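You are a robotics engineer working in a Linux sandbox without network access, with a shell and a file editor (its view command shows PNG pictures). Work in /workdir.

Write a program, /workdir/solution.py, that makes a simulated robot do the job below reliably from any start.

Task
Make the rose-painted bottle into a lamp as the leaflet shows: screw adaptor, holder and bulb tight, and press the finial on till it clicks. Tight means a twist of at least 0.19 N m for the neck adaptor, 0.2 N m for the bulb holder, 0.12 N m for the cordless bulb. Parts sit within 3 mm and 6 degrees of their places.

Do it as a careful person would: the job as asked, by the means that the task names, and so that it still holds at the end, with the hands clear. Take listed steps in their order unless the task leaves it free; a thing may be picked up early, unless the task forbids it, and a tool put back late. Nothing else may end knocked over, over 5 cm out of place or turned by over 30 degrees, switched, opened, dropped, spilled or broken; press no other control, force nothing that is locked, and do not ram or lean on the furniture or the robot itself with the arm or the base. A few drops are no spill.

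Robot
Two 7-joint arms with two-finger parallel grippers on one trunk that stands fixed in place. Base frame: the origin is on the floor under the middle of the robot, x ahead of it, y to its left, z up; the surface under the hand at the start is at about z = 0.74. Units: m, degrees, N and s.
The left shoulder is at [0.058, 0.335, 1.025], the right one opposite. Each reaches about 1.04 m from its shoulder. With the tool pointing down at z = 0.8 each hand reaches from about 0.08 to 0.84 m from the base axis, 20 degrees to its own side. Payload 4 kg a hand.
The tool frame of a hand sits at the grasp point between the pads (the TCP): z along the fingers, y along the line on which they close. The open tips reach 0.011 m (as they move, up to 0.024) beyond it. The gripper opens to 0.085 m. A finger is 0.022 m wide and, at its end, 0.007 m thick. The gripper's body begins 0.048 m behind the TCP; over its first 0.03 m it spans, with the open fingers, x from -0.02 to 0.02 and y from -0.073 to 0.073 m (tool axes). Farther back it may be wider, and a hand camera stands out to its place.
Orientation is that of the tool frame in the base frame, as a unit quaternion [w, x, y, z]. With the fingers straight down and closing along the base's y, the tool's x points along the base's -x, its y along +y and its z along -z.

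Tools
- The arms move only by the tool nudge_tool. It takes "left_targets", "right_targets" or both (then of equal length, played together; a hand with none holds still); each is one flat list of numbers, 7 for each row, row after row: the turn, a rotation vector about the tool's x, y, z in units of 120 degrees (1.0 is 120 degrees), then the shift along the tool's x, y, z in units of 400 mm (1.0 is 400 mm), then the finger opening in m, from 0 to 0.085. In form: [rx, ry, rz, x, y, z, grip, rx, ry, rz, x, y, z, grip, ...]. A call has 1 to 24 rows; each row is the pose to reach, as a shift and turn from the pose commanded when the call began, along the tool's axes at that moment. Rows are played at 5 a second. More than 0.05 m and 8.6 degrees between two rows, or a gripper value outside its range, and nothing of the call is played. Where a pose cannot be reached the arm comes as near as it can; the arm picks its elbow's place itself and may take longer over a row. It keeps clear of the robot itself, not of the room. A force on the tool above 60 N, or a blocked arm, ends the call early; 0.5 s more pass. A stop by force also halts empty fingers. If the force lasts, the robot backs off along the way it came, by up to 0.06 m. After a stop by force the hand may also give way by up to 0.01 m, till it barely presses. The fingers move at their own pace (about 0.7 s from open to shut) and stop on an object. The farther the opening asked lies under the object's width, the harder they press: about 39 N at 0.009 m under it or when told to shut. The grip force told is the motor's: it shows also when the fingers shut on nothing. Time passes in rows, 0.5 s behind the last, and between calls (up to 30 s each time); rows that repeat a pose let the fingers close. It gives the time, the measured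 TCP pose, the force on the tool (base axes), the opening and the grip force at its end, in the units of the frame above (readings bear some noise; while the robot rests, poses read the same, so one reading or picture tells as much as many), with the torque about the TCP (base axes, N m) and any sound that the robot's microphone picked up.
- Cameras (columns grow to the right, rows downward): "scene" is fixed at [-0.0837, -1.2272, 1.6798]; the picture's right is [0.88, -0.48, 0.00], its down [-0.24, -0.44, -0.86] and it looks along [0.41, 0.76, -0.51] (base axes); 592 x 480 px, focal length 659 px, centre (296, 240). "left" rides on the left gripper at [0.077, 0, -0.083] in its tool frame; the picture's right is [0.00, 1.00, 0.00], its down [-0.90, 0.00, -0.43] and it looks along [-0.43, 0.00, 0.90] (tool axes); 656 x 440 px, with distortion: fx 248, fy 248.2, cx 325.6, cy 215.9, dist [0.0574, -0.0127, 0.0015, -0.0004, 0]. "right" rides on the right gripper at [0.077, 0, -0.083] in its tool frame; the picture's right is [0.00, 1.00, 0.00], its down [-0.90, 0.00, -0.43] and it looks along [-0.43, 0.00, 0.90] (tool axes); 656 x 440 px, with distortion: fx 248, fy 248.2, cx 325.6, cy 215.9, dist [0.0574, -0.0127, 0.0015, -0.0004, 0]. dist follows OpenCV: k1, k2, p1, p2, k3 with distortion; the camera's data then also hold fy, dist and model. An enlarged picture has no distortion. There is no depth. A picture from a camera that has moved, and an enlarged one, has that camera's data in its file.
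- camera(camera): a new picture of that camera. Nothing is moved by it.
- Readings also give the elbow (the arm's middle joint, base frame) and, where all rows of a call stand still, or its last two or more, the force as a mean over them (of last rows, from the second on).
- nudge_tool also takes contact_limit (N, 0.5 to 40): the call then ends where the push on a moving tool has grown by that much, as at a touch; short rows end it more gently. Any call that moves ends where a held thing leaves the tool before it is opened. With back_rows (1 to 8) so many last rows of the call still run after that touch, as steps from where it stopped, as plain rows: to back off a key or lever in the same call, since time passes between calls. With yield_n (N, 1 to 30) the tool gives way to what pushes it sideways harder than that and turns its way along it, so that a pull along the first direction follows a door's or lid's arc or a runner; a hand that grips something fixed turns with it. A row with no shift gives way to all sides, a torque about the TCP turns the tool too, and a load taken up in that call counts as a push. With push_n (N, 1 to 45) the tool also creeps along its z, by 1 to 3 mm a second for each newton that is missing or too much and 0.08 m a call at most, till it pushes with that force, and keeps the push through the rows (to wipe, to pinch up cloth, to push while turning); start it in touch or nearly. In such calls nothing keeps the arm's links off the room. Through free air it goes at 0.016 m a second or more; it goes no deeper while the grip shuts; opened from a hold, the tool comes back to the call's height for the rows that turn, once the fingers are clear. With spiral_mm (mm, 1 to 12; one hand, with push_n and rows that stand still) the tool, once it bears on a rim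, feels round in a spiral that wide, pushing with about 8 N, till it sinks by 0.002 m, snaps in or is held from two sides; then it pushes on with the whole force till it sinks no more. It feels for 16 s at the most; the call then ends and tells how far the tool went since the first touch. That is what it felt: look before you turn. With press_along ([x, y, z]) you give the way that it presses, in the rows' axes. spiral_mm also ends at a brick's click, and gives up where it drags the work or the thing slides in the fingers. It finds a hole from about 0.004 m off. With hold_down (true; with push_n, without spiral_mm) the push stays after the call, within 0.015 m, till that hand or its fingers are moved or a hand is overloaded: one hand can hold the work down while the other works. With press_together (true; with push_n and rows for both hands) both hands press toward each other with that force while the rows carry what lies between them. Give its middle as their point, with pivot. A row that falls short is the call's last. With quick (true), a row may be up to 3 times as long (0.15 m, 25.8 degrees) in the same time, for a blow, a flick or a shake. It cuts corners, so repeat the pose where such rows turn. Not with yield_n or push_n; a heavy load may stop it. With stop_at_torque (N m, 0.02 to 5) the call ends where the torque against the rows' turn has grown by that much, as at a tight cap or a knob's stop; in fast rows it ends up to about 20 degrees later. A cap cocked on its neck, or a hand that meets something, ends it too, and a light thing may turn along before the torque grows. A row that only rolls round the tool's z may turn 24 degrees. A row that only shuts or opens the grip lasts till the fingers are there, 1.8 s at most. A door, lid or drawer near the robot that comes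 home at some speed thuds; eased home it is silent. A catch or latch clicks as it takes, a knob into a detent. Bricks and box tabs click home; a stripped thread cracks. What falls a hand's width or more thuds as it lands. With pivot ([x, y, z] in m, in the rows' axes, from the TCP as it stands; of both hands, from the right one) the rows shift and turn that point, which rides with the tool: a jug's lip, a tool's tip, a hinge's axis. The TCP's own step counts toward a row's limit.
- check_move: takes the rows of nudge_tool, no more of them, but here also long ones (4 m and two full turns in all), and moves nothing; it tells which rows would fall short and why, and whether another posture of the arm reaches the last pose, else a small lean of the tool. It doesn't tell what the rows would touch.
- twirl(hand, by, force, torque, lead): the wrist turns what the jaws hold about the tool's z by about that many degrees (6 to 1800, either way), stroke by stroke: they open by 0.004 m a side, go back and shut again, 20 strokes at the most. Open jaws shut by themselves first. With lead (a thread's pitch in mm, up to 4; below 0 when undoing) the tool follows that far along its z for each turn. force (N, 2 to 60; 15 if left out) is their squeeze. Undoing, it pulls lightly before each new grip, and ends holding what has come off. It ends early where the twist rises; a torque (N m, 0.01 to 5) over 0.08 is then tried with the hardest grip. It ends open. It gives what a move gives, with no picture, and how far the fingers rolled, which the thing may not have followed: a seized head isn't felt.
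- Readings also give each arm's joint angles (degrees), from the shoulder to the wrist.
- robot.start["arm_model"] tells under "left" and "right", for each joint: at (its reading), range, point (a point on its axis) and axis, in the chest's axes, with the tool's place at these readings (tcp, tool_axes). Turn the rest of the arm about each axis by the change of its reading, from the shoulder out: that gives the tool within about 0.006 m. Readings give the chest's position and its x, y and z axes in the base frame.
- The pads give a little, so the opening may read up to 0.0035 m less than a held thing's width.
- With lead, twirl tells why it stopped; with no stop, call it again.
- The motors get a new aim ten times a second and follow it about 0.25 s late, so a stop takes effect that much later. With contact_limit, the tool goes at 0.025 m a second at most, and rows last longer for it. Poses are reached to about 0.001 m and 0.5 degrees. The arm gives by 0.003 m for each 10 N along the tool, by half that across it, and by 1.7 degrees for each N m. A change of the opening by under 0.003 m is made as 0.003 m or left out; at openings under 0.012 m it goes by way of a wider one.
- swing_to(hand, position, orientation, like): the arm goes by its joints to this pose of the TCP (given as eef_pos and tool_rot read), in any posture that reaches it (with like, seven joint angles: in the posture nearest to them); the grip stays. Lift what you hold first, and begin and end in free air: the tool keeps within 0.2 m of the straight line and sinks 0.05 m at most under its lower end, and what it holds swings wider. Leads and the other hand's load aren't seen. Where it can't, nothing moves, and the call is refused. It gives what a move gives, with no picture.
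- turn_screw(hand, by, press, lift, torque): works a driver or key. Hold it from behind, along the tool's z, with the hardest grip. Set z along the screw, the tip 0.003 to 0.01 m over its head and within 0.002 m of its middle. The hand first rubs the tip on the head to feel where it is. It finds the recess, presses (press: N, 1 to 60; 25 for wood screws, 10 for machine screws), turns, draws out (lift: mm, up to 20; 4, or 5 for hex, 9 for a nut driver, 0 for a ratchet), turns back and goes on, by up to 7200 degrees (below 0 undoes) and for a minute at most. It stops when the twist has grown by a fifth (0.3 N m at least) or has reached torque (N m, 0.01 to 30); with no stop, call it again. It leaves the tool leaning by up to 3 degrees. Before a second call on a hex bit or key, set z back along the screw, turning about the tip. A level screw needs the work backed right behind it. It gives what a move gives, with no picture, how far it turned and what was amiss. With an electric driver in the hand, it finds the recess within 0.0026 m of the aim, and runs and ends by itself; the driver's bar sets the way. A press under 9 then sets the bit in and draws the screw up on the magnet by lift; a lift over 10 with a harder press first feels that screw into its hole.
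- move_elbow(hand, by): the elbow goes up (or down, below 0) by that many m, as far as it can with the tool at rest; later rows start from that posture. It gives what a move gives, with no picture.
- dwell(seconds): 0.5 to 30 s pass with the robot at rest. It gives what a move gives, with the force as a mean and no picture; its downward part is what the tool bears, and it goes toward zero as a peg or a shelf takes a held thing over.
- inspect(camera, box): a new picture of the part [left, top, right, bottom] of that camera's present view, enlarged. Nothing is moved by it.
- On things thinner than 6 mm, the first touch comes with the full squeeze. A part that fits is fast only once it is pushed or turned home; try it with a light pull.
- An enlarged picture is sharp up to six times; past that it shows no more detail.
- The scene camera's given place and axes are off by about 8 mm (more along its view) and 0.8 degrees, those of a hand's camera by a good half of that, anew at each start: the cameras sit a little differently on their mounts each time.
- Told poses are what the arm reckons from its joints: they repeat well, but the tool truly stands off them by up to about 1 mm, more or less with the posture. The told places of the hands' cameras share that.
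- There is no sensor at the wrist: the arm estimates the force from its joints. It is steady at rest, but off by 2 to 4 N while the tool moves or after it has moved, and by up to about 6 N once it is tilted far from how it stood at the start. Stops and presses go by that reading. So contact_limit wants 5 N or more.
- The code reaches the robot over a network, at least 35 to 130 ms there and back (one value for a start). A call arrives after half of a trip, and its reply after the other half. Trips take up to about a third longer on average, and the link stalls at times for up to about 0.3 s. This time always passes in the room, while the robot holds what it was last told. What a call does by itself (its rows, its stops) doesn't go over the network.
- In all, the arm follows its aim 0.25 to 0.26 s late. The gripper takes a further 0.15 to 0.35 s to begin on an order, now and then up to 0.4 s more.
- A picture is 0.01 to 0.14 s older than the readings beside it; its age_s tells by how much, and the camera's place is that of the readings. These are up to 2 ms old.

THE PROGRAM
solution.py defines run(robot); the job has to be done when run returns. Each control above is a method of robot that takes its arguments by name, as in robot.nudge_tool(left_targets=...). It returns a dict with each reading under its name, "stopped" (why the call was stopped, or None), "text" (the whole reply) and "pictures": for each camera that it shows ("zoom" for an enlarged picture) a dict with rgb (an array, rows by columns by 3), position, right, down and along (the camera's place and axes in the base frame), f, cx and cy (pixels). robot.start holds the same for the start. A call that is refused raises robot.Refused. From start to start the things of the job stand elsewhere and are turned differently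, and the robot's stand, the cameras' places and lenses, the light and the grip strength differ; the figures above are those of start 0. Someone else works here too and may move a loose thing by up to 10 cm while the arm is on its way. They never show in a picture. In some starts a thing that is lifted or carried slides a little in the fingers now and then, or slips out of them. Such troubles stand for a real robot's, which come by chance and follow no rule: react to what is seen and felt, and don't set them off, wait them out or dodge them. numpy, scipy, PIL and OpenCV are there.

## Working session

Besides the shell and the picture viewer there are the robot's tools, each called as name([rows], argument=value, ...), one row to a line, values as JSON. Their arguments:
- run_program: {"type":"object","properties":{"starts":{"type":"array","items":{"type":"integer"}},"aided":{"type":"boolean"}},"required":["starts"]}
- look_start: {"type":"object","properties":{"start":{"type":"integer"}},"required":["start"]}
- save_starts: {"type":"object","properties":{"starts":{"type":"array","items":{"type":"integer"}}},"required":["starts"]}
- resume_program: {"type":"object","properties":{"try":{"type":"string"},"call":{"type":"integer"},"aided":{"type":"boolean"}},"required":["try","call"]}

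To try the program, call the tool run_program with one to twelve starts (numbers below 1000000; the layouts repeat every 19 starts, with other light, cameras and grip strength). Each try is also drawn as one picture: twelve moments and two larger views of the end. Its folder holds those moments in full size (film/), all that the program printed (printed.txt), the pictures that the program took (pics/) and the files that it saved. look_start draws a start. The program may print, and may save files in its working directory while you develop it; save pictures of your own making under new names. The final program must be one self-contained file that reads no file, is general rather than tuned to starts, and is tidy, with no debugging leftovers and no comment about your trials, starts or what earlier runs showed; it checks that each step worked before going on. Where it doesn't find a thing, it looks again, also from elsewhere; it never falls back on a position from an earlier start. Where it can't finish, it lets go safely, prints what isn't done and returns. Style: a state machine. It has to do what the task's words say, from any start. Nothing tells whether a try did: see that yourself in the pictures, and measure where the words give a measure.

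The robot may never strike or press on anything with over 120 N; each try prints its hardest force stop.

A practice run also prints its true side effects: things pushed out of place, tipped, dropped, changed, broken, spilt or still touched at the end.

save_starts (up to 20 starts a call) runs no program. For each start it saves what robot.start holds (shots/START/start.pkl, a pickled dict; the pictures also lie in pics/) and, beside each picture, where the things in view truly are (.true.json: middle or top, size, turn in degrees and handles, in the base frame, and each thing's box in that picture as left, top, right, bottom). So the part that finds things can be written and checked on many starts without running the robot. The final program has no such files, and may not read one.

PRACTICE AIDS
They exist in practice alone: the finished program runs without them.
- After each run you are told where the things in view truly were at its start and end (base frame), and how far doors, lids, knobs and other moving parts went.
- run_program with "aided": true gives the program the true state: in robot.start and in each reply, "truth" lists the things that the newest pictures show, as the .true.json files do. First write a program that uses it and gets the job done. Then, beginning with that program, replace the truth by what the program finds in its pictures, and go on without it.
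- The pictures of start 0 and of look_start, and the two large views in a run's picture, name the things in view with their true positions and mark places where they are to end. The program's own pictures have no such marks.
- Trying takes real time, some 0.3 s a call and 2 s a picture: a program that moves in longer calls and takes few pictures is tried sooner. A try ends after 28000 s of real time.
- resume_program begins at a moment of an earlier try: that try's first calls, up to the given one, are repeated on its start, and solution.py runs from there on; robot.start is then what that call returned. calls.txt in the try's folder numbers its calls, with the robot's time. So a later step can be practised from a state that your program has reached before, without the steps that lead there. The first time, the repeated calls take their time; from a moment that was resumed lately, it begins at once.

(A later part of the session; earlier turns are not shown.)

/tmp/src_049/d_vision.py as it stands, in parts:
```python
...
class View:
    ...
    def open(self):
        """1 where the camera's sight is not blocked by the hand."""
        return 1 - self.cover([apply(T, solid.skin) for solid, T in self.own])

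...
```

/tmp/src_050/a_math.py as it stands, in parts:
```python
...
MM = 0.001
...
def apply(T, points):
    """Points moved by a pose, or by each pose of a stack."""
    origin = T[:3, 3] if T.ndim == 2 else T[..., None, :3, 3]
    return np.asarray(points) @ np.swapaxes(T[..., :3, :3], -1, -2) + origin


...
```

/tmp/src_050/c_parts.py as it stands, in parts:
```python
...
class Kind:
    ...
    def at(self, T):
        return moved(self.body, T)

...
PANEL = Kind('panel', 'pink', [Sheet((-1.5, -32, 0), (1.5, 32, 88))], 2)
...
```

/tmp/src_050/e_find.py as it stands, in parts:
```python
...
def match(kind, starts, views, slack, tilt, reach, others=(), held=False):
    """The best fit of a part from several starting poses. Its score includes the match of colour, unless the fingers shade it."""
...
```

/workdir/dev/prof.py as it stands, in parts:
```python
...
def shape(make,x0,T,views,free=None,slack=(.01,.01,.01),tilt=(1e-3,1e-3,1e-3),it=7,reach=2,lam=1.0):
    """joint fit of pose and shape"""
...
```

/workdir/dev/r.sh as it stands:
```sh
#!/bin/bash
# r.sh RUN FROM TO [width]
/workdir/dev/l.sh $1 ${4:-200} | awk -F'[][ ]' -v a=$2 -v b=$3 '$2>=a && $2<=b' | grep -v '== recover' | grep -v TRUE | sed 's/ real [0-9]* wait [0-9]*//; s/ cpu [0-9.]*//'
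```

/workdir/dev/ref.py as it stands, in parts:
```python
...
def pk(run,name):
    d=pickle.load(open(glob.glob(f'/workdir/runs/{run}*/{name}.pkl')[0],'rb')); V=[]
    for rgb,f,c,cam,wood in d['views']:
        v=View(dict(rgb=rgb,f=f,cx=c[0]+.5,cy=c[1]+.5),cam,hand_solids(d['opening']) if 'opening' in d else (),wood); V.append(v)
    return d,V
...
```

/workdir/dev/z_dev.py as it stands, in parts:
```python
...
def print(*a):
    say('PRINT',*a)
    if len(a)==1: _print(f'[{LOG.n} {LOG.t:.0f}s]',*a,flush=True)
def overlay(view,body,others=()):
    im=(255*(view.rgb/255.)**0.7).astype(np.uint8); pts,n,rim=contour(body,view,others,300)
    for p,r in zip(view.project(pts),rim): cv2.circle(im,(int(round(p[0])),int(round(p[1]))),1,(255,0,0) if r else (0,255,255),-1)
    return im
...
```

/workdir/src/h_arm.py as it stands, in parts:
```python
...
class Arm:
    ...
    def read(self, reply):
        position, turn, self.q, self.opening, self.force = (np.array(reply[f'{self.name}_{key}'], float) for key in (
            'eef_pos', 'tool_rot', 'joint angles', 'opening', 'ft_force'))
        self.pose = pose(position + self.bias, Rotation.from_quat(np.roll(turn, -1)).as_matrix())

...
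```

```bash
cd /workdir && cat dev/l.sh; for r in runs/053_*; do echo ${r:9} LOW $(grep -c LOWMARGIN $r/log.txt) snap $(grep -c snap $r/log.txt) crack $(grep -ci crack $r/log.txt) thud $(grep -ci thud $r/log.txt) refused $(grep -c REFUSED $r/log.txt) minthings $(grep " swing" $r/log.txt | sed 's/.*room \[//; s/,.*//' | sort -n | head -3 | tr '\n' ' '); done; echo; dev/r.sh 053_start217 305 400 170 | grep -v " swing\| route"
```

```text
#!/bin/bash
cat /workdir/runs/$1*/log.txt | grep -v ' route' | sed 's/the force on the tool changed by as much as was asked; the commanded pose now lies on the row.s line[^[]*//' | cut -c1-${2:-230}
start212 LOW 0 snap 1 crack 0 thud 0 refused 6 minthings [418 660s] REFUSED swing_to it found no way there; nothing moved {'hand': 'right' [419 664s] REFUSED swing_to it found no way there; nothing moved {'hand': 'right' [588 1148s] REFUSED swing_to it found no way there; nothing moved {'hand': 'right'
start213 LOW 0 snap 1 crack 0 thud 0 refused 4 minthings [553 1122s] REFUSED swing_to it found no way there; nothing moved {'hand': 'right' [554 1124s] REFUSED swing_to it found no way there; nothing moved {'hand': 'right' [598 1180s] REFUSED swing_to it found no way there; nothing moved {'hand': 'right'
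start214 LOW 0 snap 1 crack 0 thud 0 refused 3 minthings [475 852s] REFUSED swing_to it found no way there; nothing moved {'hand': 'left' [476 853s] REFUSED swing_to it found no way there; nothing moved {'hand': 'left' [725 1285s] REFUSED swing_to it found no way there; nothing moved {'hand': 'left'
start215 LOW 1 snap 1 crack 0 thud 0 refused 0 minthings 10.0 12.0 12.0
start216 LOW 1 snap 1 crack 0 thud 0 refused 3 minthings [434 841s] REFUSED swing_to it found no way there; nothing moved {'hand': 'right' [434 841s] REFUSED swing_to it found no way there; nothing moved {'hand': 'right' [726 1384s] REFUSED swing_to it found no way there; nothing moved {'hand': 'left'
start217 LOW 0 snap 1 crack 0 thud 0 refused 2 minthings [814 1478s] REFUSED swing_to it found no way there; nothing moved {'hand': 'left' [815 1480s] REFUSED swing_to it found no way there; nothing moved {'hand': 'left' 5.0
start218 LOW 17 snap 1 crack 0 thud 0 refused 5 minthings [341 572s] REFUSED swing_to it found no way there; nothing moved {'hand': 'left' [341 572s] REFUSED swing_to it found no way there; nothing moved {'hand': 'left' [699 1437s] REFUSED swing_to it found no way there; nothing moved {'hand': 'left'
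start220 LOW 1 snap 1 crack 0 thud 0 refused 3 minthings [86 131s] REFUSED swing_to it found no way there; nothing moved {'hand': 'right' [87 134s] REFUSED swing_to it found no way there; nothing moved {'hand': 'right' [88 136s] REFUSED swing_to it found no way there; nothing moved {'hand': 'right'
start223 LOW 0 snap 1 crack 0 thud 0 refused 5 minthings [424 773s] REFUSED swing_to it found no way there; nothing moved {'hand': 'left' [508 1013s] REFUSED swing_to it found no way there; nothing moved {'hand': 'right' [508 1013s] REFUSED swing_to it found no way there; nothing moved {'hand': 'right'
start224 LOW 0 snap 1 crack 0 thud 1 refused 0 minthings [783 1386s] swing_to right STOP stopped (right hand): the held thing left the tool; the commanded pose is now the measured one ['heard: thud'] [0.421 9.0 10.0
start226 LOW 0 snap 1 crack 0 thud 0 refused 1 minthings [741 1371s] REFUSED swing_to it found no way there; nothing moved {'hand': 'right' 13.0 14.0
start229 LOW 0 snap 1 crack 0 thud 0 refused 3 minthings [87 136s] REFUSED swing_to it found no way there; nothing moved {'hand': 'left' [88 138s] REFUSED swing_to it found no way there; nothing moved {'hand': 'left' [90 141s] REFUSED swing_to it found no way there; nothing moved {'hand': 'left'

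[306 524s] == check 5 black bead VmHWM:326 VmRSS:326
[308 526s]  fit black bead 1 score 0.86 133 moved [-0.11 -0.06  0.09] tilt 0.07 yaw -44.75 
[308 526s] PRINT check 0.86 [-0.04 -0.13  0.09] 0.07
[308 526s] == pick 6 shade base VmHWM:326 VmRSS:326
[308 526s]  way shade base left cost 0.13 lean 0.27 tilt 0.0 q [  7.  57. -24.  62.  22.  65.  58.]
[316 535s]  fit shade base 2 score 0.87 155 moved [0.57 0.23 0.1 ] tilt 0.34 yaw 2.05 
[316 535s]  way shade base left cost 0.08 lean 0.34 tilt 0.0 q [  6.  56. -24.  63.  22.  65.  58.]
[321 542s] PRINT grasp 9.6 [0.1 0.1 1.4]
[324 544s]  hold shade base 1 score 0.31 58 moved [ 3.35 -0.11 -3.48] turned [-0.52 -0.7   0.35] o 9.6 middle [ 3.35 36.14 17.66]
[324 544s] PRINT step 7: it is not seen in the hand
[324 544s] == place 6 shade base VmHWM:326 VmRSS:326
[332 556s]  fit neck adaptor 2 score 0.7 151 moved [-0.46 -0.08  0.47] tilt 0.09 yaw -45.14 
[336 562s]  fit neck adaptor 1 score 0.82 104 moved [-2.21 -2.82 -1.22] tilt 0.04 yaw -44.76 
[338 564s]  hold shade base 2 score 0.33 103 moved [ -0.67   0.13 -10.34] turned [ 0.85 20.31  0.66] o 9.6 middle [-0.67 36.38 10.8 ]
[338 564s] PRINT step 7: it is not seen in the hand
[338 564s] == place 6 shade base VmHWM:326 VmRSS:326
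[346 575s]  fit neck adaptor 2 score 0.75 147 moved [-0.01  0.04  0.19] tilt 0.04 yaw -44.87 
[350 581s]  fit neck adaptor 1 score 0.85 101 moved [-2.33 -2.39 -1.14] tilt 0.02 yaw -44.59 
[352 582s]  hold shade base 2 score 0.24 95 moved [ 5.86 -0.22 -5.39] turned [ 0.39 -9.21  0.23] o 9.6 middle [ 5.86 36.03 15.75]
[352 582s] PRINT step 7: it is not seen in the hand
[352 582s] == place 6 shade base VmHWM:326 VmRSS:326
[359 592s]  fit neck adaptor 2 score 0.74 144 moved [ 0.14 -0.14 -0.08] tilt 0.03 yaw -45.14 
[363 598s]  fit neck adaptor 1 score 0.85 103 moved [-2.24 -2.22 -1.09] tilt 0.06 yaw -44.35 
[365 600s]  hold shade base 2 score 0.29 97 moved [-2.34  0.54 -9.14] turned [ 0.08 19.34  0.3 ] o 9.6 middle [-2.34 36.79 12.01]
[365 600s] PRINT step 7: it is not seen in the hand
[365 600s] == place 6 shade base VmHWM:326 VmRSS:326
[373 610s]  fit neck adaptor 2 score 0.77 149 moved [-0.07  0.03  0.18] tilt 0.06 yaw -44.88 
[377 617s]  fit neck adaptor 1 score 0.85 102 moved [-2.3  -2.35 -1.14] tilt 0.01 yaw -44.46 
[379 618s]  hold shade base 2 score 0.32 95 moved [ -0.99   0.01 -10.16] turned [ 0.94 19.86  0.72] o 9.6 middle [-0.99 36.26 10.98]
[379 618s] PRINT step 7: it is not seen in the hand
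[379 618s] == set_down 6 shade base VmHWM:326 VmRSS:326
[382 628s] nudge_tool left STOP stopped in row 24 (left hand): [] [0.6234, 0.1681, 0.7787] F [-1.0, 1.7, -0.5] M [-0.16, -0.27, 0.01] o 0.01
[383 629s] nudge_tool left STOP stopped in row 3 (left hand): [] [0.6231, 0.1682, 0.7787] F [-0.5, 2.1, 1.3] M [-0.21, -0.23, -0.01] o 0.01
[385 632s] == pick 6 shade base VmHWM:326 VmRSS:326
[385 632s]  way shade base left cost 0.02 lean 0.0 tilt 0.0 q [  3.  53. -25.  72.  23.  60. -16.]
[393 641s]  fit shade base 2 score 0.0 137 moved [-0.79  0.12  0.08] tilt 0.0 yaw 75.23 
[393 641s] PRINT step 7: the shade base is not where it was
[393 641s] == find 6 shade base VmHWM:326 VmRSS:326
```

```bash
cd /workdir && dev/r.sh 053_start218 485 600 170 | grep -v " swing\| route"; echo; dev/r.sh 053_start224 615 705 150 | grep -v " swing\| route"; echo;  dev/r.sh 053_start212 595 635 150 | grep -v " swing\| route"
```

```text
[485 952s]  hold bulb 1 score 0.76 123 moved [ 0.03  0.13 -0.49] turned [-0.16  0.14 -0.56] o 34.4 middle [-9.92  0.13 14.4 ]
[485 952s] == place 8 bulb VmHWM:321 VmRSS:246
[492 961s]  fit bulb holder 2 score 0.87 162 moved [-1.96  2.36  0.45] tilt 0.11 yaw -90.01 
[499 976s]  fit bulb holder 1 score 0.75 98 moved [ 1.39 -0.96 -0.19] tilt 0.02 yaw -89.83 
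[501 978s]  hold bulb 2 score 0.62 207 moved [-1.67  0.61  0.91] turned [-1.59  2.31 -3.02] o 34.0 middle [-11.59   0.74  15.32]
[501 978s] PRINT step 9: it slid in the hand
[501 978s] == place 8 bulb VmHWM:321 VmRSS:246
[508 988s]  fit bulb holder 2 score 0.82 167 moved [0.04 0.04 0.41] tilt 0.1 yaw -90.69 
[512 995s]  fit bulb holder 1 score 0.77 91 moved [ 1.31 -0.86  0.02] tilt 0.04 yaw -90.33 
[514 996s]  hold bulb 2 score 0.65 187 moved [-0.05  1.03 -0.45] turned [-2.31 -1.47 -5.29] o 33.5 middle [-11.64   1.77  14.86]
[514 996s] PRINT step 9: it slid in the hand
[514 996s] == place 8 bulb VmHWM:321 VmRSS:246
[521 1007s]  fit bulb holder 2 score 0.84 171 moved [0.16 0.12 0.32] tilt 0.13 yaw -88.19 
[525 1014s]  fit bulb holder 1 score 0.81 98 moved [ 1.13 -1.05  0.09] tilt 0.04 yaw -90.37 
[527 1015s]  hold bulb 2 score 0.64 211 moved [-0.53  0.14  0.41] turned [-0.04 -0.12 -0.21] o 33.5 middle [-12.16   1.91  15.27]
[531 1022s] PRINT entry 6.96 11.8 [-1.1  4.  -4. ]
[532 1023s] PRINT rest 6.88 8.0 [-1.   2.8 -1. ]
[534 1025s] == screw 8 bulb VmHWM:321 VmRSS:246
[542 1050s]  LOWMARGIN right (15, 0.6, 300)
[542 1050s]  LOWMARGIN right (20, 0.6, 100)
[542 1050s]  LOWMARGIN right (25, 0.6, 40)
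[542 1050s]  LOWMARGIN right (25, 1.2, 10)
[552 1085s]  fit bottle 2 score 0.74 251 moved [ 1.67 -1.39 -1.12] tilt 0.04 yaw -90.39 
[555 1092s] PRINT grasp 57.6 [2.7 1.  1.2]
[563 1100s]  fit bulb 2 score 0.27 318 moved [ 2.13 -1.48  2.16] tilt 0.06 yaw -15.29 
[563 1100s] PRINT step 9: the bulb is not where it was
[565 1104s] == find_lamp 8 bulb VmHWM:321 VmRSS:246
[565 1104s]  LOWMARGIN right (25, 1.2, 10)
[579 1129s]  search foot 0 score 0.71 (array([630.46,  33.71, 763.21]), np.float64(1.7933763238778793))
[586 1143s]  fit bulb 2 score 0.5 354 moved [0.22 0.84 0.57] tilt 0.03 yaw -14.31 
[586 1143s] == screw 8 bulb VmHWM:321 VmRSS:265
[592 1157s]  LOWMARGIN right (10, 0.6, 300)
[592 1157s]  LOWMARGIN right (15, 0.6, 300)
[592 1157s]  LOWMARGIN right (20, 0.6, 100)
[592 1157s]  LOWMARGIN right (25, 0.6, 40)
[592 1157s]  LOWMARGIN right (25, 1.2, 10)
[600 1182s]  fit bottle 2 score 0.75 263 moved [ 0.84  0.56 -1.1 ] tilt 0.06 yaw -90.01 

[617 1174s]  fit panel 2 score 0.92 258 moved [-0.43  0.33 -0.52] tilt 0.0 yaw 0.02 
[617 1174s]  way panel right cost 0.08 lean 0.0 tilt 0.0 q [-28.  39. -70. 115.  44.  58.  27.]
[621 1179s] PRINT grasp 2.9 [1.1 0.9 0.5]
[624 1182s]  hold panel 1 score 0.95 106 moved [-0.31  0.   -0.04] turned [-0.01 -0.02 -0.02] o 2.9 middle [-0.31  0.   47.32]
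[624 1182s] == place 11 panel VmHWM:322 VmRSS:322
[630 1189s]  fit shade base 2 score 0.86 101 moved [ 0.08 -1.86 -0.21] tilt 0.06 yaw -2.64 
[633 1191s]  hold panel 1 score 0.8 108 moved [ 1.95 -0.03 -0.48] turned [0.04 0.43 0.11] o 2.9 middle [ 1.64 -0.03 46.84]
[639 1198s] PRINT entry 9.89 14.1 [ 1.   0.9 -0.1]
[641 1201s] PRINT rest -3.81 0.0 [ 0.7 -1.8  0.8]
[641 1201s] PRINT step 12: it does not go home
[643 1203s] == place 11 panel VmHWM:322 VmRSS:322
[650 1210s]  fit shade base 2 score 0.76 105 moved [ 0.11  0.36 -0.05] tilt 0.06 yaw -2.78 
[657 1227s]  fit shade base 1 score 0.35 115 moved [ 0.93  1.72 -0.17] tilt 0.11 yaw -2.84 
[659 1230s]  hold panel 1 score 0.79 108 moved [-0.03 -0.02 -0.01] turned [-0.01 -0.1   0.04] o 2.9 middle [ 1.62 -0.05 46.83]
[663 1235s] PRINT entry 10.65 14.1 [ 1.3 -1.1  0.3]
[665 1238s] PRINT rest -3.65 0.0 [-0.1  0.5  2.2]
[665 1238s] PRINT step 12: it does not go home
[667 1240s] == place 11 panel VmHWM:322 VmRSS:322
[677 1252s]  fit shade base 2 score 0.77 111 moved [ 0.24 -0.11 -0.31] tilt 0.13 yaw -2.92 
[683 1262s]  fit shade base 1 score 0.53 102 moved [1.03 1.41 0.07] tilt 0.16 yaw -3.05 
[685 1264s]  hold panel 2 score 0.87 222 moved [-2.25  0.05  9.72] turned [ 0.03 -0.2  -0.08] o 2.9 middle [-0.64  0.   56.54]
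[685 1264s] PRINT step 12: it slid in the hand
[685 1264s] == place 11 panel VmHWM:322 VmRSS:322
[694 1276s]  fit shade base 2 score 0.82 106 moved [ 0.02  0.06 -0.57] tilt 0.04 yaw -2.97 
[700 1285s]  fit shade base 1 score 0.83 99 moved [1.2  1.25 0.36] tilt 0.14 yaw -3.04 
[702 1286s]  hold panel 2 score 0.86 222 moved [ 0.   -0.04 -0.01] turned [-0.    0.2   0.03] o 2.9 middle [-0.64 -0.03 56.54]

[598 1163s]  fit shade base 2 score 0.78 135 moved [ 0.16 -0.01  0.31] tilt 0.15 yaw -15.82 
[601 1165s]  hold panel 1 score 0.77 66 moved [-0.9  -0.04  0.22] turned [ 0.1  -0.87 -0.01] o 2.7 middle [-9.74 -0.08 46.36]
[607 1172s] nudge_tool right STOP stopped in row 7 (right hand): [] [0.4934, 0.0821, 1.0722] F [-0.1, -0.6, 0.4] M [0.16, -0.15, 0.17] o 0.0
[608 1174s] nudge_tool right STOP stopped in row 5 (right hand): [] [0.4933, 0.0813, 1.0721] F [0.0, 2.6, 1.4] M [-0.27, -0.06, 0.05] o 0.0
[608 1174s] PRINT entry 14.87 14.1 [0.  2.6 1.4]
[609 1175s] PRINT step 11: it does not enter
[611 1176s] == place 10 panel VmHWM:324 VmRSS:236
[617 1181s]  fit shade base 2 score 0.81 122 moved [ 0.11 -0.09  0.2 ] tilt 0.06 yaw -15.71 
[621 1187s]  fit shade base 1 score 0.34 113 moved [ 0.5  -0.93 -0.06] tilt 0.04 yaw -15.94 
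[623 1190s]  hold panel 1 score 0.76 59 moved [-2.91  0.05  5.79] turned [ 0.06 -0.49 -0.03] o 2.7 middle [-12.65  -0.04  52.15]
[623 1190s] PRINT step 11: it slid in the hand
[623 1190s] == place 10 panel VmHWM:324 VmRSS:236
[630 1198s]  fit shade base 2 score 0.81 119 moved [0.08 0.22 0.37] tilt 0.01 yaw -15.73 
[634 1204s]  fit shade base 1 score 0.8 113 moved [ 0.59 -1.09 -0.08] tilt 0.05 yaw -15.91 
```

```bash
cd /workdir && python dev/v.py 053_start224 0.55 'o06[2-8]*hold*'; cp view/a.png view/b.png; python dev/v.py 053_start217 0.5 'o03[1-9]*shade*'; ls runs/053_start224/h*.pkl runs/053_start217/[hv]*.pkl; sed -n 1,112p src/e_find.py
```

```text
runs/053_start217/h0097.pkl
runs/053_start217/h0324.pkl
runs/053_start217/h0338.pkl
runs/053_start217/h0352.pkl
runs/053_start217/h0365.pkl
runs/053_start217/h0379.pkl
runs/053_start217/h0431.pkl
runs/053_start217/h0471.pkl
runs/053_start217/h0546.pkl
runs/053_start217/h0786.pkl
runs/053_start217/v0393_6.pkl
runs/053_start224/h0196.pkl
runs/053_start224/h0279.pkl
runs/053_start224/h0325.pkl
runs/053_start224/h0438.pkl
runs/053_start224/h0451.pkl
runs/053_start224/h0464.pkl
runs/053_start224/h0542.pkl
runs/053_start224/h0554.pkl
runs/053_start224/h0633.pkl
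runs/053_start224/h0685.pkl
runs/053_start224/h0702.pkl
runs/053_start224/h0828.pkl
# ---------------------------------------------------------------- finding things

def calibrate(picture, opening):
    """From a picture of the open fingers: the camera's true pose in the tool frame, the hue of grey, and the fit's score."""
    view, edges = View(picture, MOUNT), hand_edges(opening)
    shifts = grid((0.016, 0.016, 0.021), (0.001, 0.001, 0.003)) @ MOUNT[:3, :3].T
    start = pose(shifts[scan(edges, np.eye(4), view, shifts, MM).argmax()])
    found = fit(edges, start, [view], 0.02, 1.0, reach=MM, count=400, passes=10)
    faces = grid((0.007, 0, 0.012), 0.002) + (0, 0, tip(opening) - 0.018)
    faces = np.concatenate([faces + side * opening / 2 * Y for side in (1, -1)])
    grey = np.median(sample(view.hues(), view.project(apply(found.pose, faces))), 0)[:2]
    return inv(found.pose) @ MOUNT, grey, found.score


def wood_hue(views, grey):
    """The hue of the wooden table and board, which serves as white balance."""
    hues = np.concatenate([view.hues()[::4, ::4, :2].reshape(-1, 2) for view in views])
    wood = grey + (0.16, -0.21)
    for reach in (0.2, 0.12, 0.06):
        near = hues[norm(hues - wood) < reach]
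        wood = np.median(near, 0) if len(near) > 100 else wood
    return wood


CELL = 2 * MM


def table_map(views, colour, low, high, z, others=()):
    """How well the colour shows at height z in all views, on a grid (x, y) between two corners."""
    points = np.stack(np.meshgrid(np.arange(low[0], high[0], CELL), np.arange(low[1], high[1], CELL), z, indexing='ij'), -1)[:, :, 0]
    total = weight = 0
    for view in views:
        pixels, seen = view.sees(points)
        seen = seen * (1 - sample(view.cover([apply(T, solid.skin) for solid, T in others]), pixels))
        total, weight = total + seen * sample(view.tones[colour], pixels), weight + seen
    return ((total / np.maximum(weight, 0.5)) ** 2).astype(np.float32)


@functools.cache
def footprint(kind, tilt, yaw):
    """A filter that answers with 1 to the shape of a part seen from above, and with 0 to an even colour."""
    R = rot(UP, yaw) @ rot(Y, tilt)
    reach = norm((kind.skin - kind.middle) @ R.T * (1, 1, 0)).max() + 6 * CELL
    half = int(reach / CELL)
    steps = np.arange(-half, half + 1) * CELL
    points = np.stack(np.meshgrid(steps, steps, np.arange(-7, 8) * min(kind.radius, 0.03) / 7, indexing='ij'), -1)
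    inside = (clearance(kind.body, points @ R + kind.middle).min(-1) < MM).astype(np.uint8)
    band = cv2.dilate(inside, np.ones((11, 11), np.uint8)) - cv2.dilate(inside, np.ones((5, 5), np.uint8))
    return (inside / inside.sum() - band / band.sum()).astype(np.float32)


def resting(kind, R, place, ground):
    """The pose of a part turned by R, with its middle over a place and its lowest point on the ground."""
    z = ground - ((kind.skin - kind.middle) @ R.T)[:, 2].min()
    return pose(np.array([place[0], place[1], z]) - R @ kind.middle, R)


def colour_match(kind, T, views, others=()):
    """How far the part's colour, and no bare table, shows within its outline, and less of it outside;
    and how much bare table lies round it."""
    inner, outer, table = [], [], []
    for view in views:
        points, normals, rim = contour(kind.at(T), view, others, 100)
        if len(points) > 5:
            pixels, scale = view.project(points), view.f / norm(points - view.camera[:3, 3])[:, None]
            step = normals * np.maximum(2.5, 1.3 * MM * scale)
            beside = (pixels + step)[sample(view.cover([apply(T, kind.skin)]), pixels + step) < 0.5]
            outer += list(sample(view.tones[kind.colour], beside))
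            table += list(sample(view.tones['table'], beside))
            inner += list((sample(view.tones[kind.colour], pixels - step) - 0.5 * sample(view.tones['table'], pixels - step))[rim])
    return float(np.mean(inner or [0]) - 0.5 * np.mean(outer or [0])), float(np.mean(table or [0]))


def best_views(views, point, count, others=()):
    """The views that show a point largest, with its surroundings clear of the hand and of other things."""
    points, worth = point + grid((0.012, 0.012, 0), 0.012) + 0.004 * UP, []
    for view in views:
        seen = view.sees(points)[1] * ~hidden(others, points, view.camera[:3, 3])
        worth.append(seen.mean() ** 3 * view.f / norm(point - view.camera[:3, 3]))
    return [views[k] for k in np.argsort(worth)[::-1][:count] if worth[k] > 0.2 * max(max(worth), 300)]


def drawn(kind, start, views, shifts, others=()):
    """The starting pose, after that one of the shifts which puts most of the part's edges on edges in the views."""
    return shifted(start, shifts[sum(scan(kind.body, start, view, shifts, 1.5 * MM, others) for view in views).argmax()])


def match(kind, starts, views, slack, tilt, reach, others=(), held=False):
    """The best fit of a part from several starting poses. Its score includes the match of colour, unless the fingers shade it."""
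    def attempt(start, **effort):
        found = fit(kind.body, start, views, slack, tilt, colour=kind.colour, others=others, about=kind.middle, tied=held, **effort)
        found.score *= ramp(found.points, 5, 25) * (held or ramp(colour_match(kind, found.pose, views, others)[0], -0.2, 0.65))
        return found
    if len(starts) > 2:
        rough = sorted((attempt(start, reach=reach, count=70, passes=5) for start in starts), key=lambda f: -f.score)
        starts, reach = [f.pose for f in rough[:2 + len(starts) // 15]], reach / 2
    return max((attempt(start, reach=reach, passes=8) for start in starts), key=lambda f: f.score)


def better(usual, other, margin):
    """The usual fit, unless the other one scores more by a margin."""
    return other if other.score > usual.score + margin else usual


def match_load(kind, hold, views):
    """The best fit of a pinched part. It may have slid between the pads; that it has swung, or rolled if it is round,
    shows only if there is a view from the side too."""
    found, across = match(kind, [hold], views, 0.7 * MM, (1, 2, 1), 0.6 * MM, held=True), np.cross(Y, hold[:3, 2])
    rolls, lean = (range(-24, 25, 12), 6) if kind in (BULB, FINIAL, WHITE_BEAD, BLACK_BEAD) else ([0], 2)
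    slides = grid((0.006, 0, 0.009), 0.001)
    searches = [([hold], 1.5 * MM),
                ([drawn(kind, hold, views, slides[np.abs(slides[:, 2] - depth) < 3.5 * MM]) for depth in (-6 * MM, 0, 6 * MM)], 1.5 * MM)]
```

View /workdir/view/b.png

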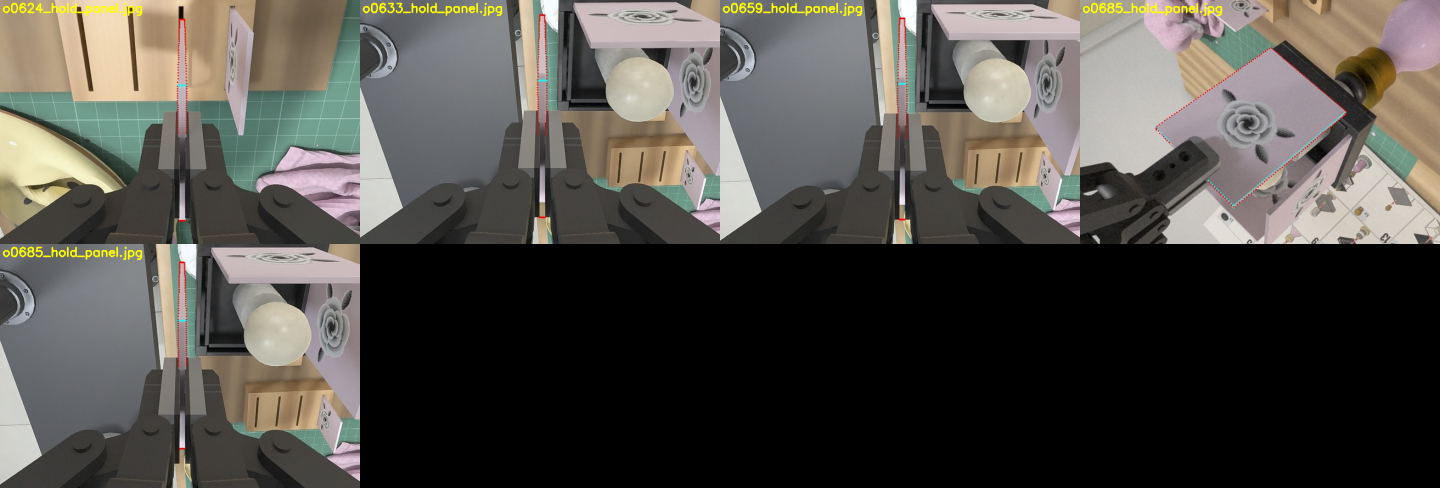

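View /workdir/view/a.png

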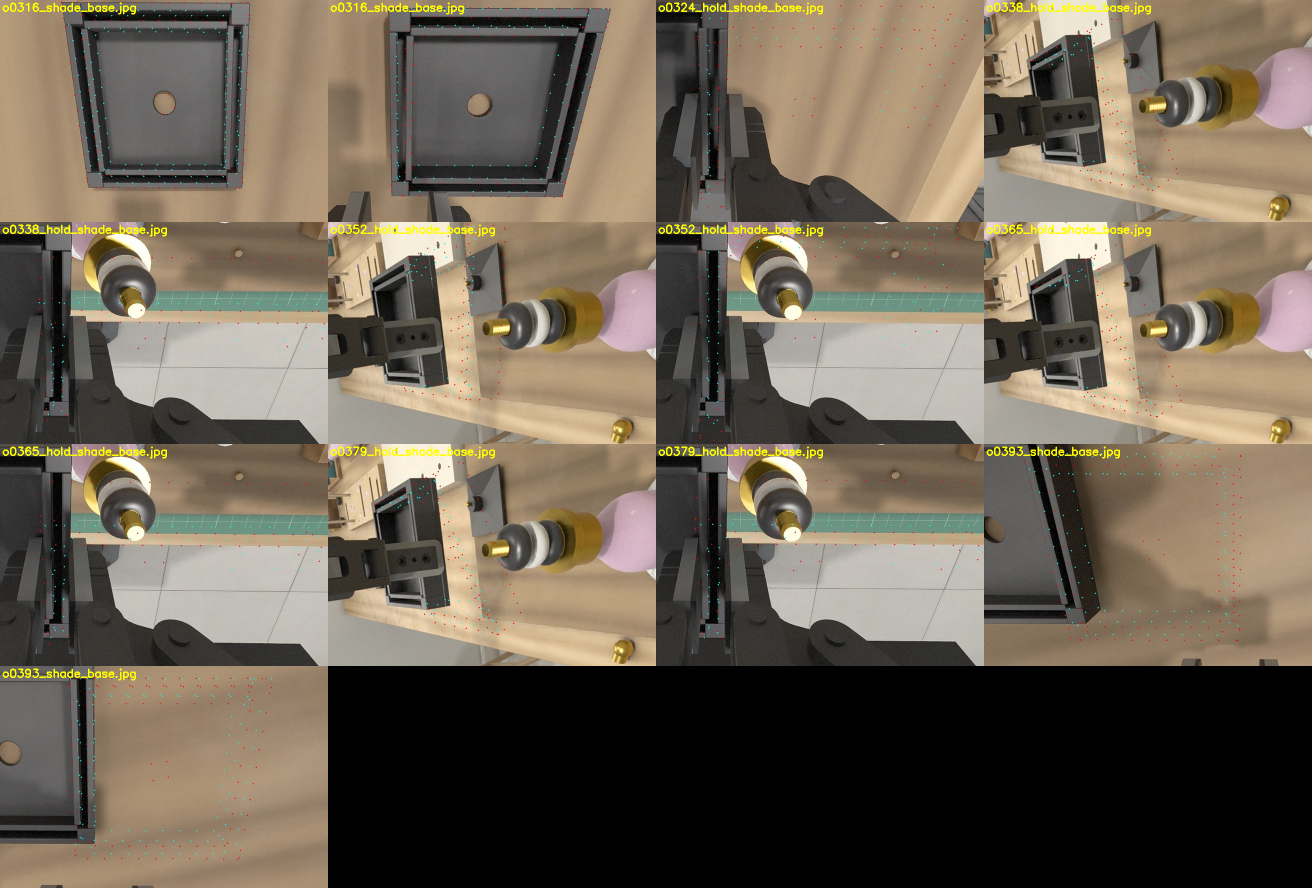

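```bash
cd /workdir && sed -n 106,128p src/e_find.py; sed -n '/^class Sheet/,/^class Lathe/p' src/b_solids.py | head -40; cat > /tmp/a.py <<'EOF'
exec(open('/workdir/dev/ev.py').read())
np.set_printoptions(precision=2,suppress=True,linewidth=200)
d,V=pk('053_start224','h0633'); d2,_=pk('053_start224','h0685')
ims=[]
for T in (d['start'],d['pose'],d2['pose']):
    f=match(PANEL,[T],V,0.7*MM,(1,2,1),0.6*MM,held=True); print(f.score,f.points,apply(f.pose,PANEL.middle)*1e3)
    im=overlay(V[0],PANEL.at(f.pose),V[0].own,gamma=0.7,count=200); h,w=im.shape[:2]; ims.append(im[:,w//2-70:w//2+70])
ims.append((255*(V[0].rgb/255.)**.7).astype(np.uint8)[:,w//2-70:w//2+70])
cv2.imwrite('/workdir/view/a.png',cv2.resize(np.hstack(ims),None,fx=1.6,fy=1.6)[...,::-1]); print(V[0].rgb.shape)
EOF
python /tmp/a.py; grep -h "PRINT rest" -B9 runs/04[67]*/log.txt runs/05[13]*/log.txt | awk '/== place/{k=$5" "$6} /PRINT rest/{ if (k ~ /panel/) print $5}' | sort -n | awk '{a[NR]=$1} END{print NR; for(i=1;i<=6;i++) printf "%s ",a[i]; print ""; for(i=NR-8;i<=NR;i++) printf "%s ",a[i]}'
```

```text
    """The best fit of a pinched part. It may have slid between the pads; that it has swung, or rolled if it is round,
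    shows only if there is a view from the side too."""
    found, across = match(kind, [hold], views, 0.7 * MM, (1, 2, 1), 0.6 * MM, held=True), np.cross(Y, hold[:3, 2])
    rolls, lean = (range(-24, 25, 12), 6) if kind in (BULB, FINIAL, WHITE_BEAD, BLACK_BEAD) else ([0], 2)
    slides = grid((0.006, 0, 0.009), 0.001)
    searches = [([hold], 1.5 * MM),
                ([drawn(kind, hold, views, slides[np.abs(slides[:, 2] - depth) < 3.5 * MM]) for depth in (-6 * MM, 0, 6 * MM)], 1.5 * MM)]
    if len(views) > 1:
        swings = [rot(Y, swing) @ rot(across, roll) for swing in range(-30, 31, 10) for roll in rolls]
        searches.append(([drawn(kind, turned(hold, R, 0.015 * UP), views, slides) for R in swings], 2 * MM))
    for starts, reach in searches:
        other = match(kind, starts, views, (2 * MM, MM, 2 * MM), (lean, 4 * len(views), lean), reach, held=True)
        found = better(found, other, max(0.03, 0.005 * angle(other.pose[:3, 2], hold[:3, 2])))
    return found


def search(kind, views, world, low, high, tilt, count=8):
    """The best fit of a part that rests between two corners with about this tilt."""
    spots, known = [], [(solid, T) for solid, T in world.body() if isinstance(solid, Box) and solid is not BOARD[0]]
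    bare = cv2.GaussianBlur(table_map(views, 'table', low, high, TABLE + 0.005, known), (0, 0), (kind.radius + 0.01) / CELL)
    z = apply(resting(kind, rot(Y, tilt), low, BOARD_TOP - 0.003), kind.middle)[2]
    shown = table_map(views, kind.colour, low, high, z, known)
    yaws = range(0, 360, 15) if tilt % 180 else range(0, 90, 10) if kind.sides else [0]
class Sheet(Box):
    """A thin box. Its short edges count many times, since seen edge-on they alone tell how far away it is."""

    def edges(self, eye):
        columns = super().edges(eye)
        return [np.repeat(column, np.where(norm(columns[1] - columns[0]) < 5 * MM, 8, 1), 0) for column in columns]


class Lathe(Box):
0.6891511693990326 106 [ 0.15  0.   47.91]
0.7952990071365865 108 [ 1.7  -0.04 46.78]
0.9495142911203446 104 [-0.5  -0.02 56.49]
(444, 656, 3)
192
-3.81 -3.65 -1.85 -1.44 -0.83 -0.68 
1.65 1.69 1.82 1.83 1.87 2.39 2.59 5.7 6.58 
```

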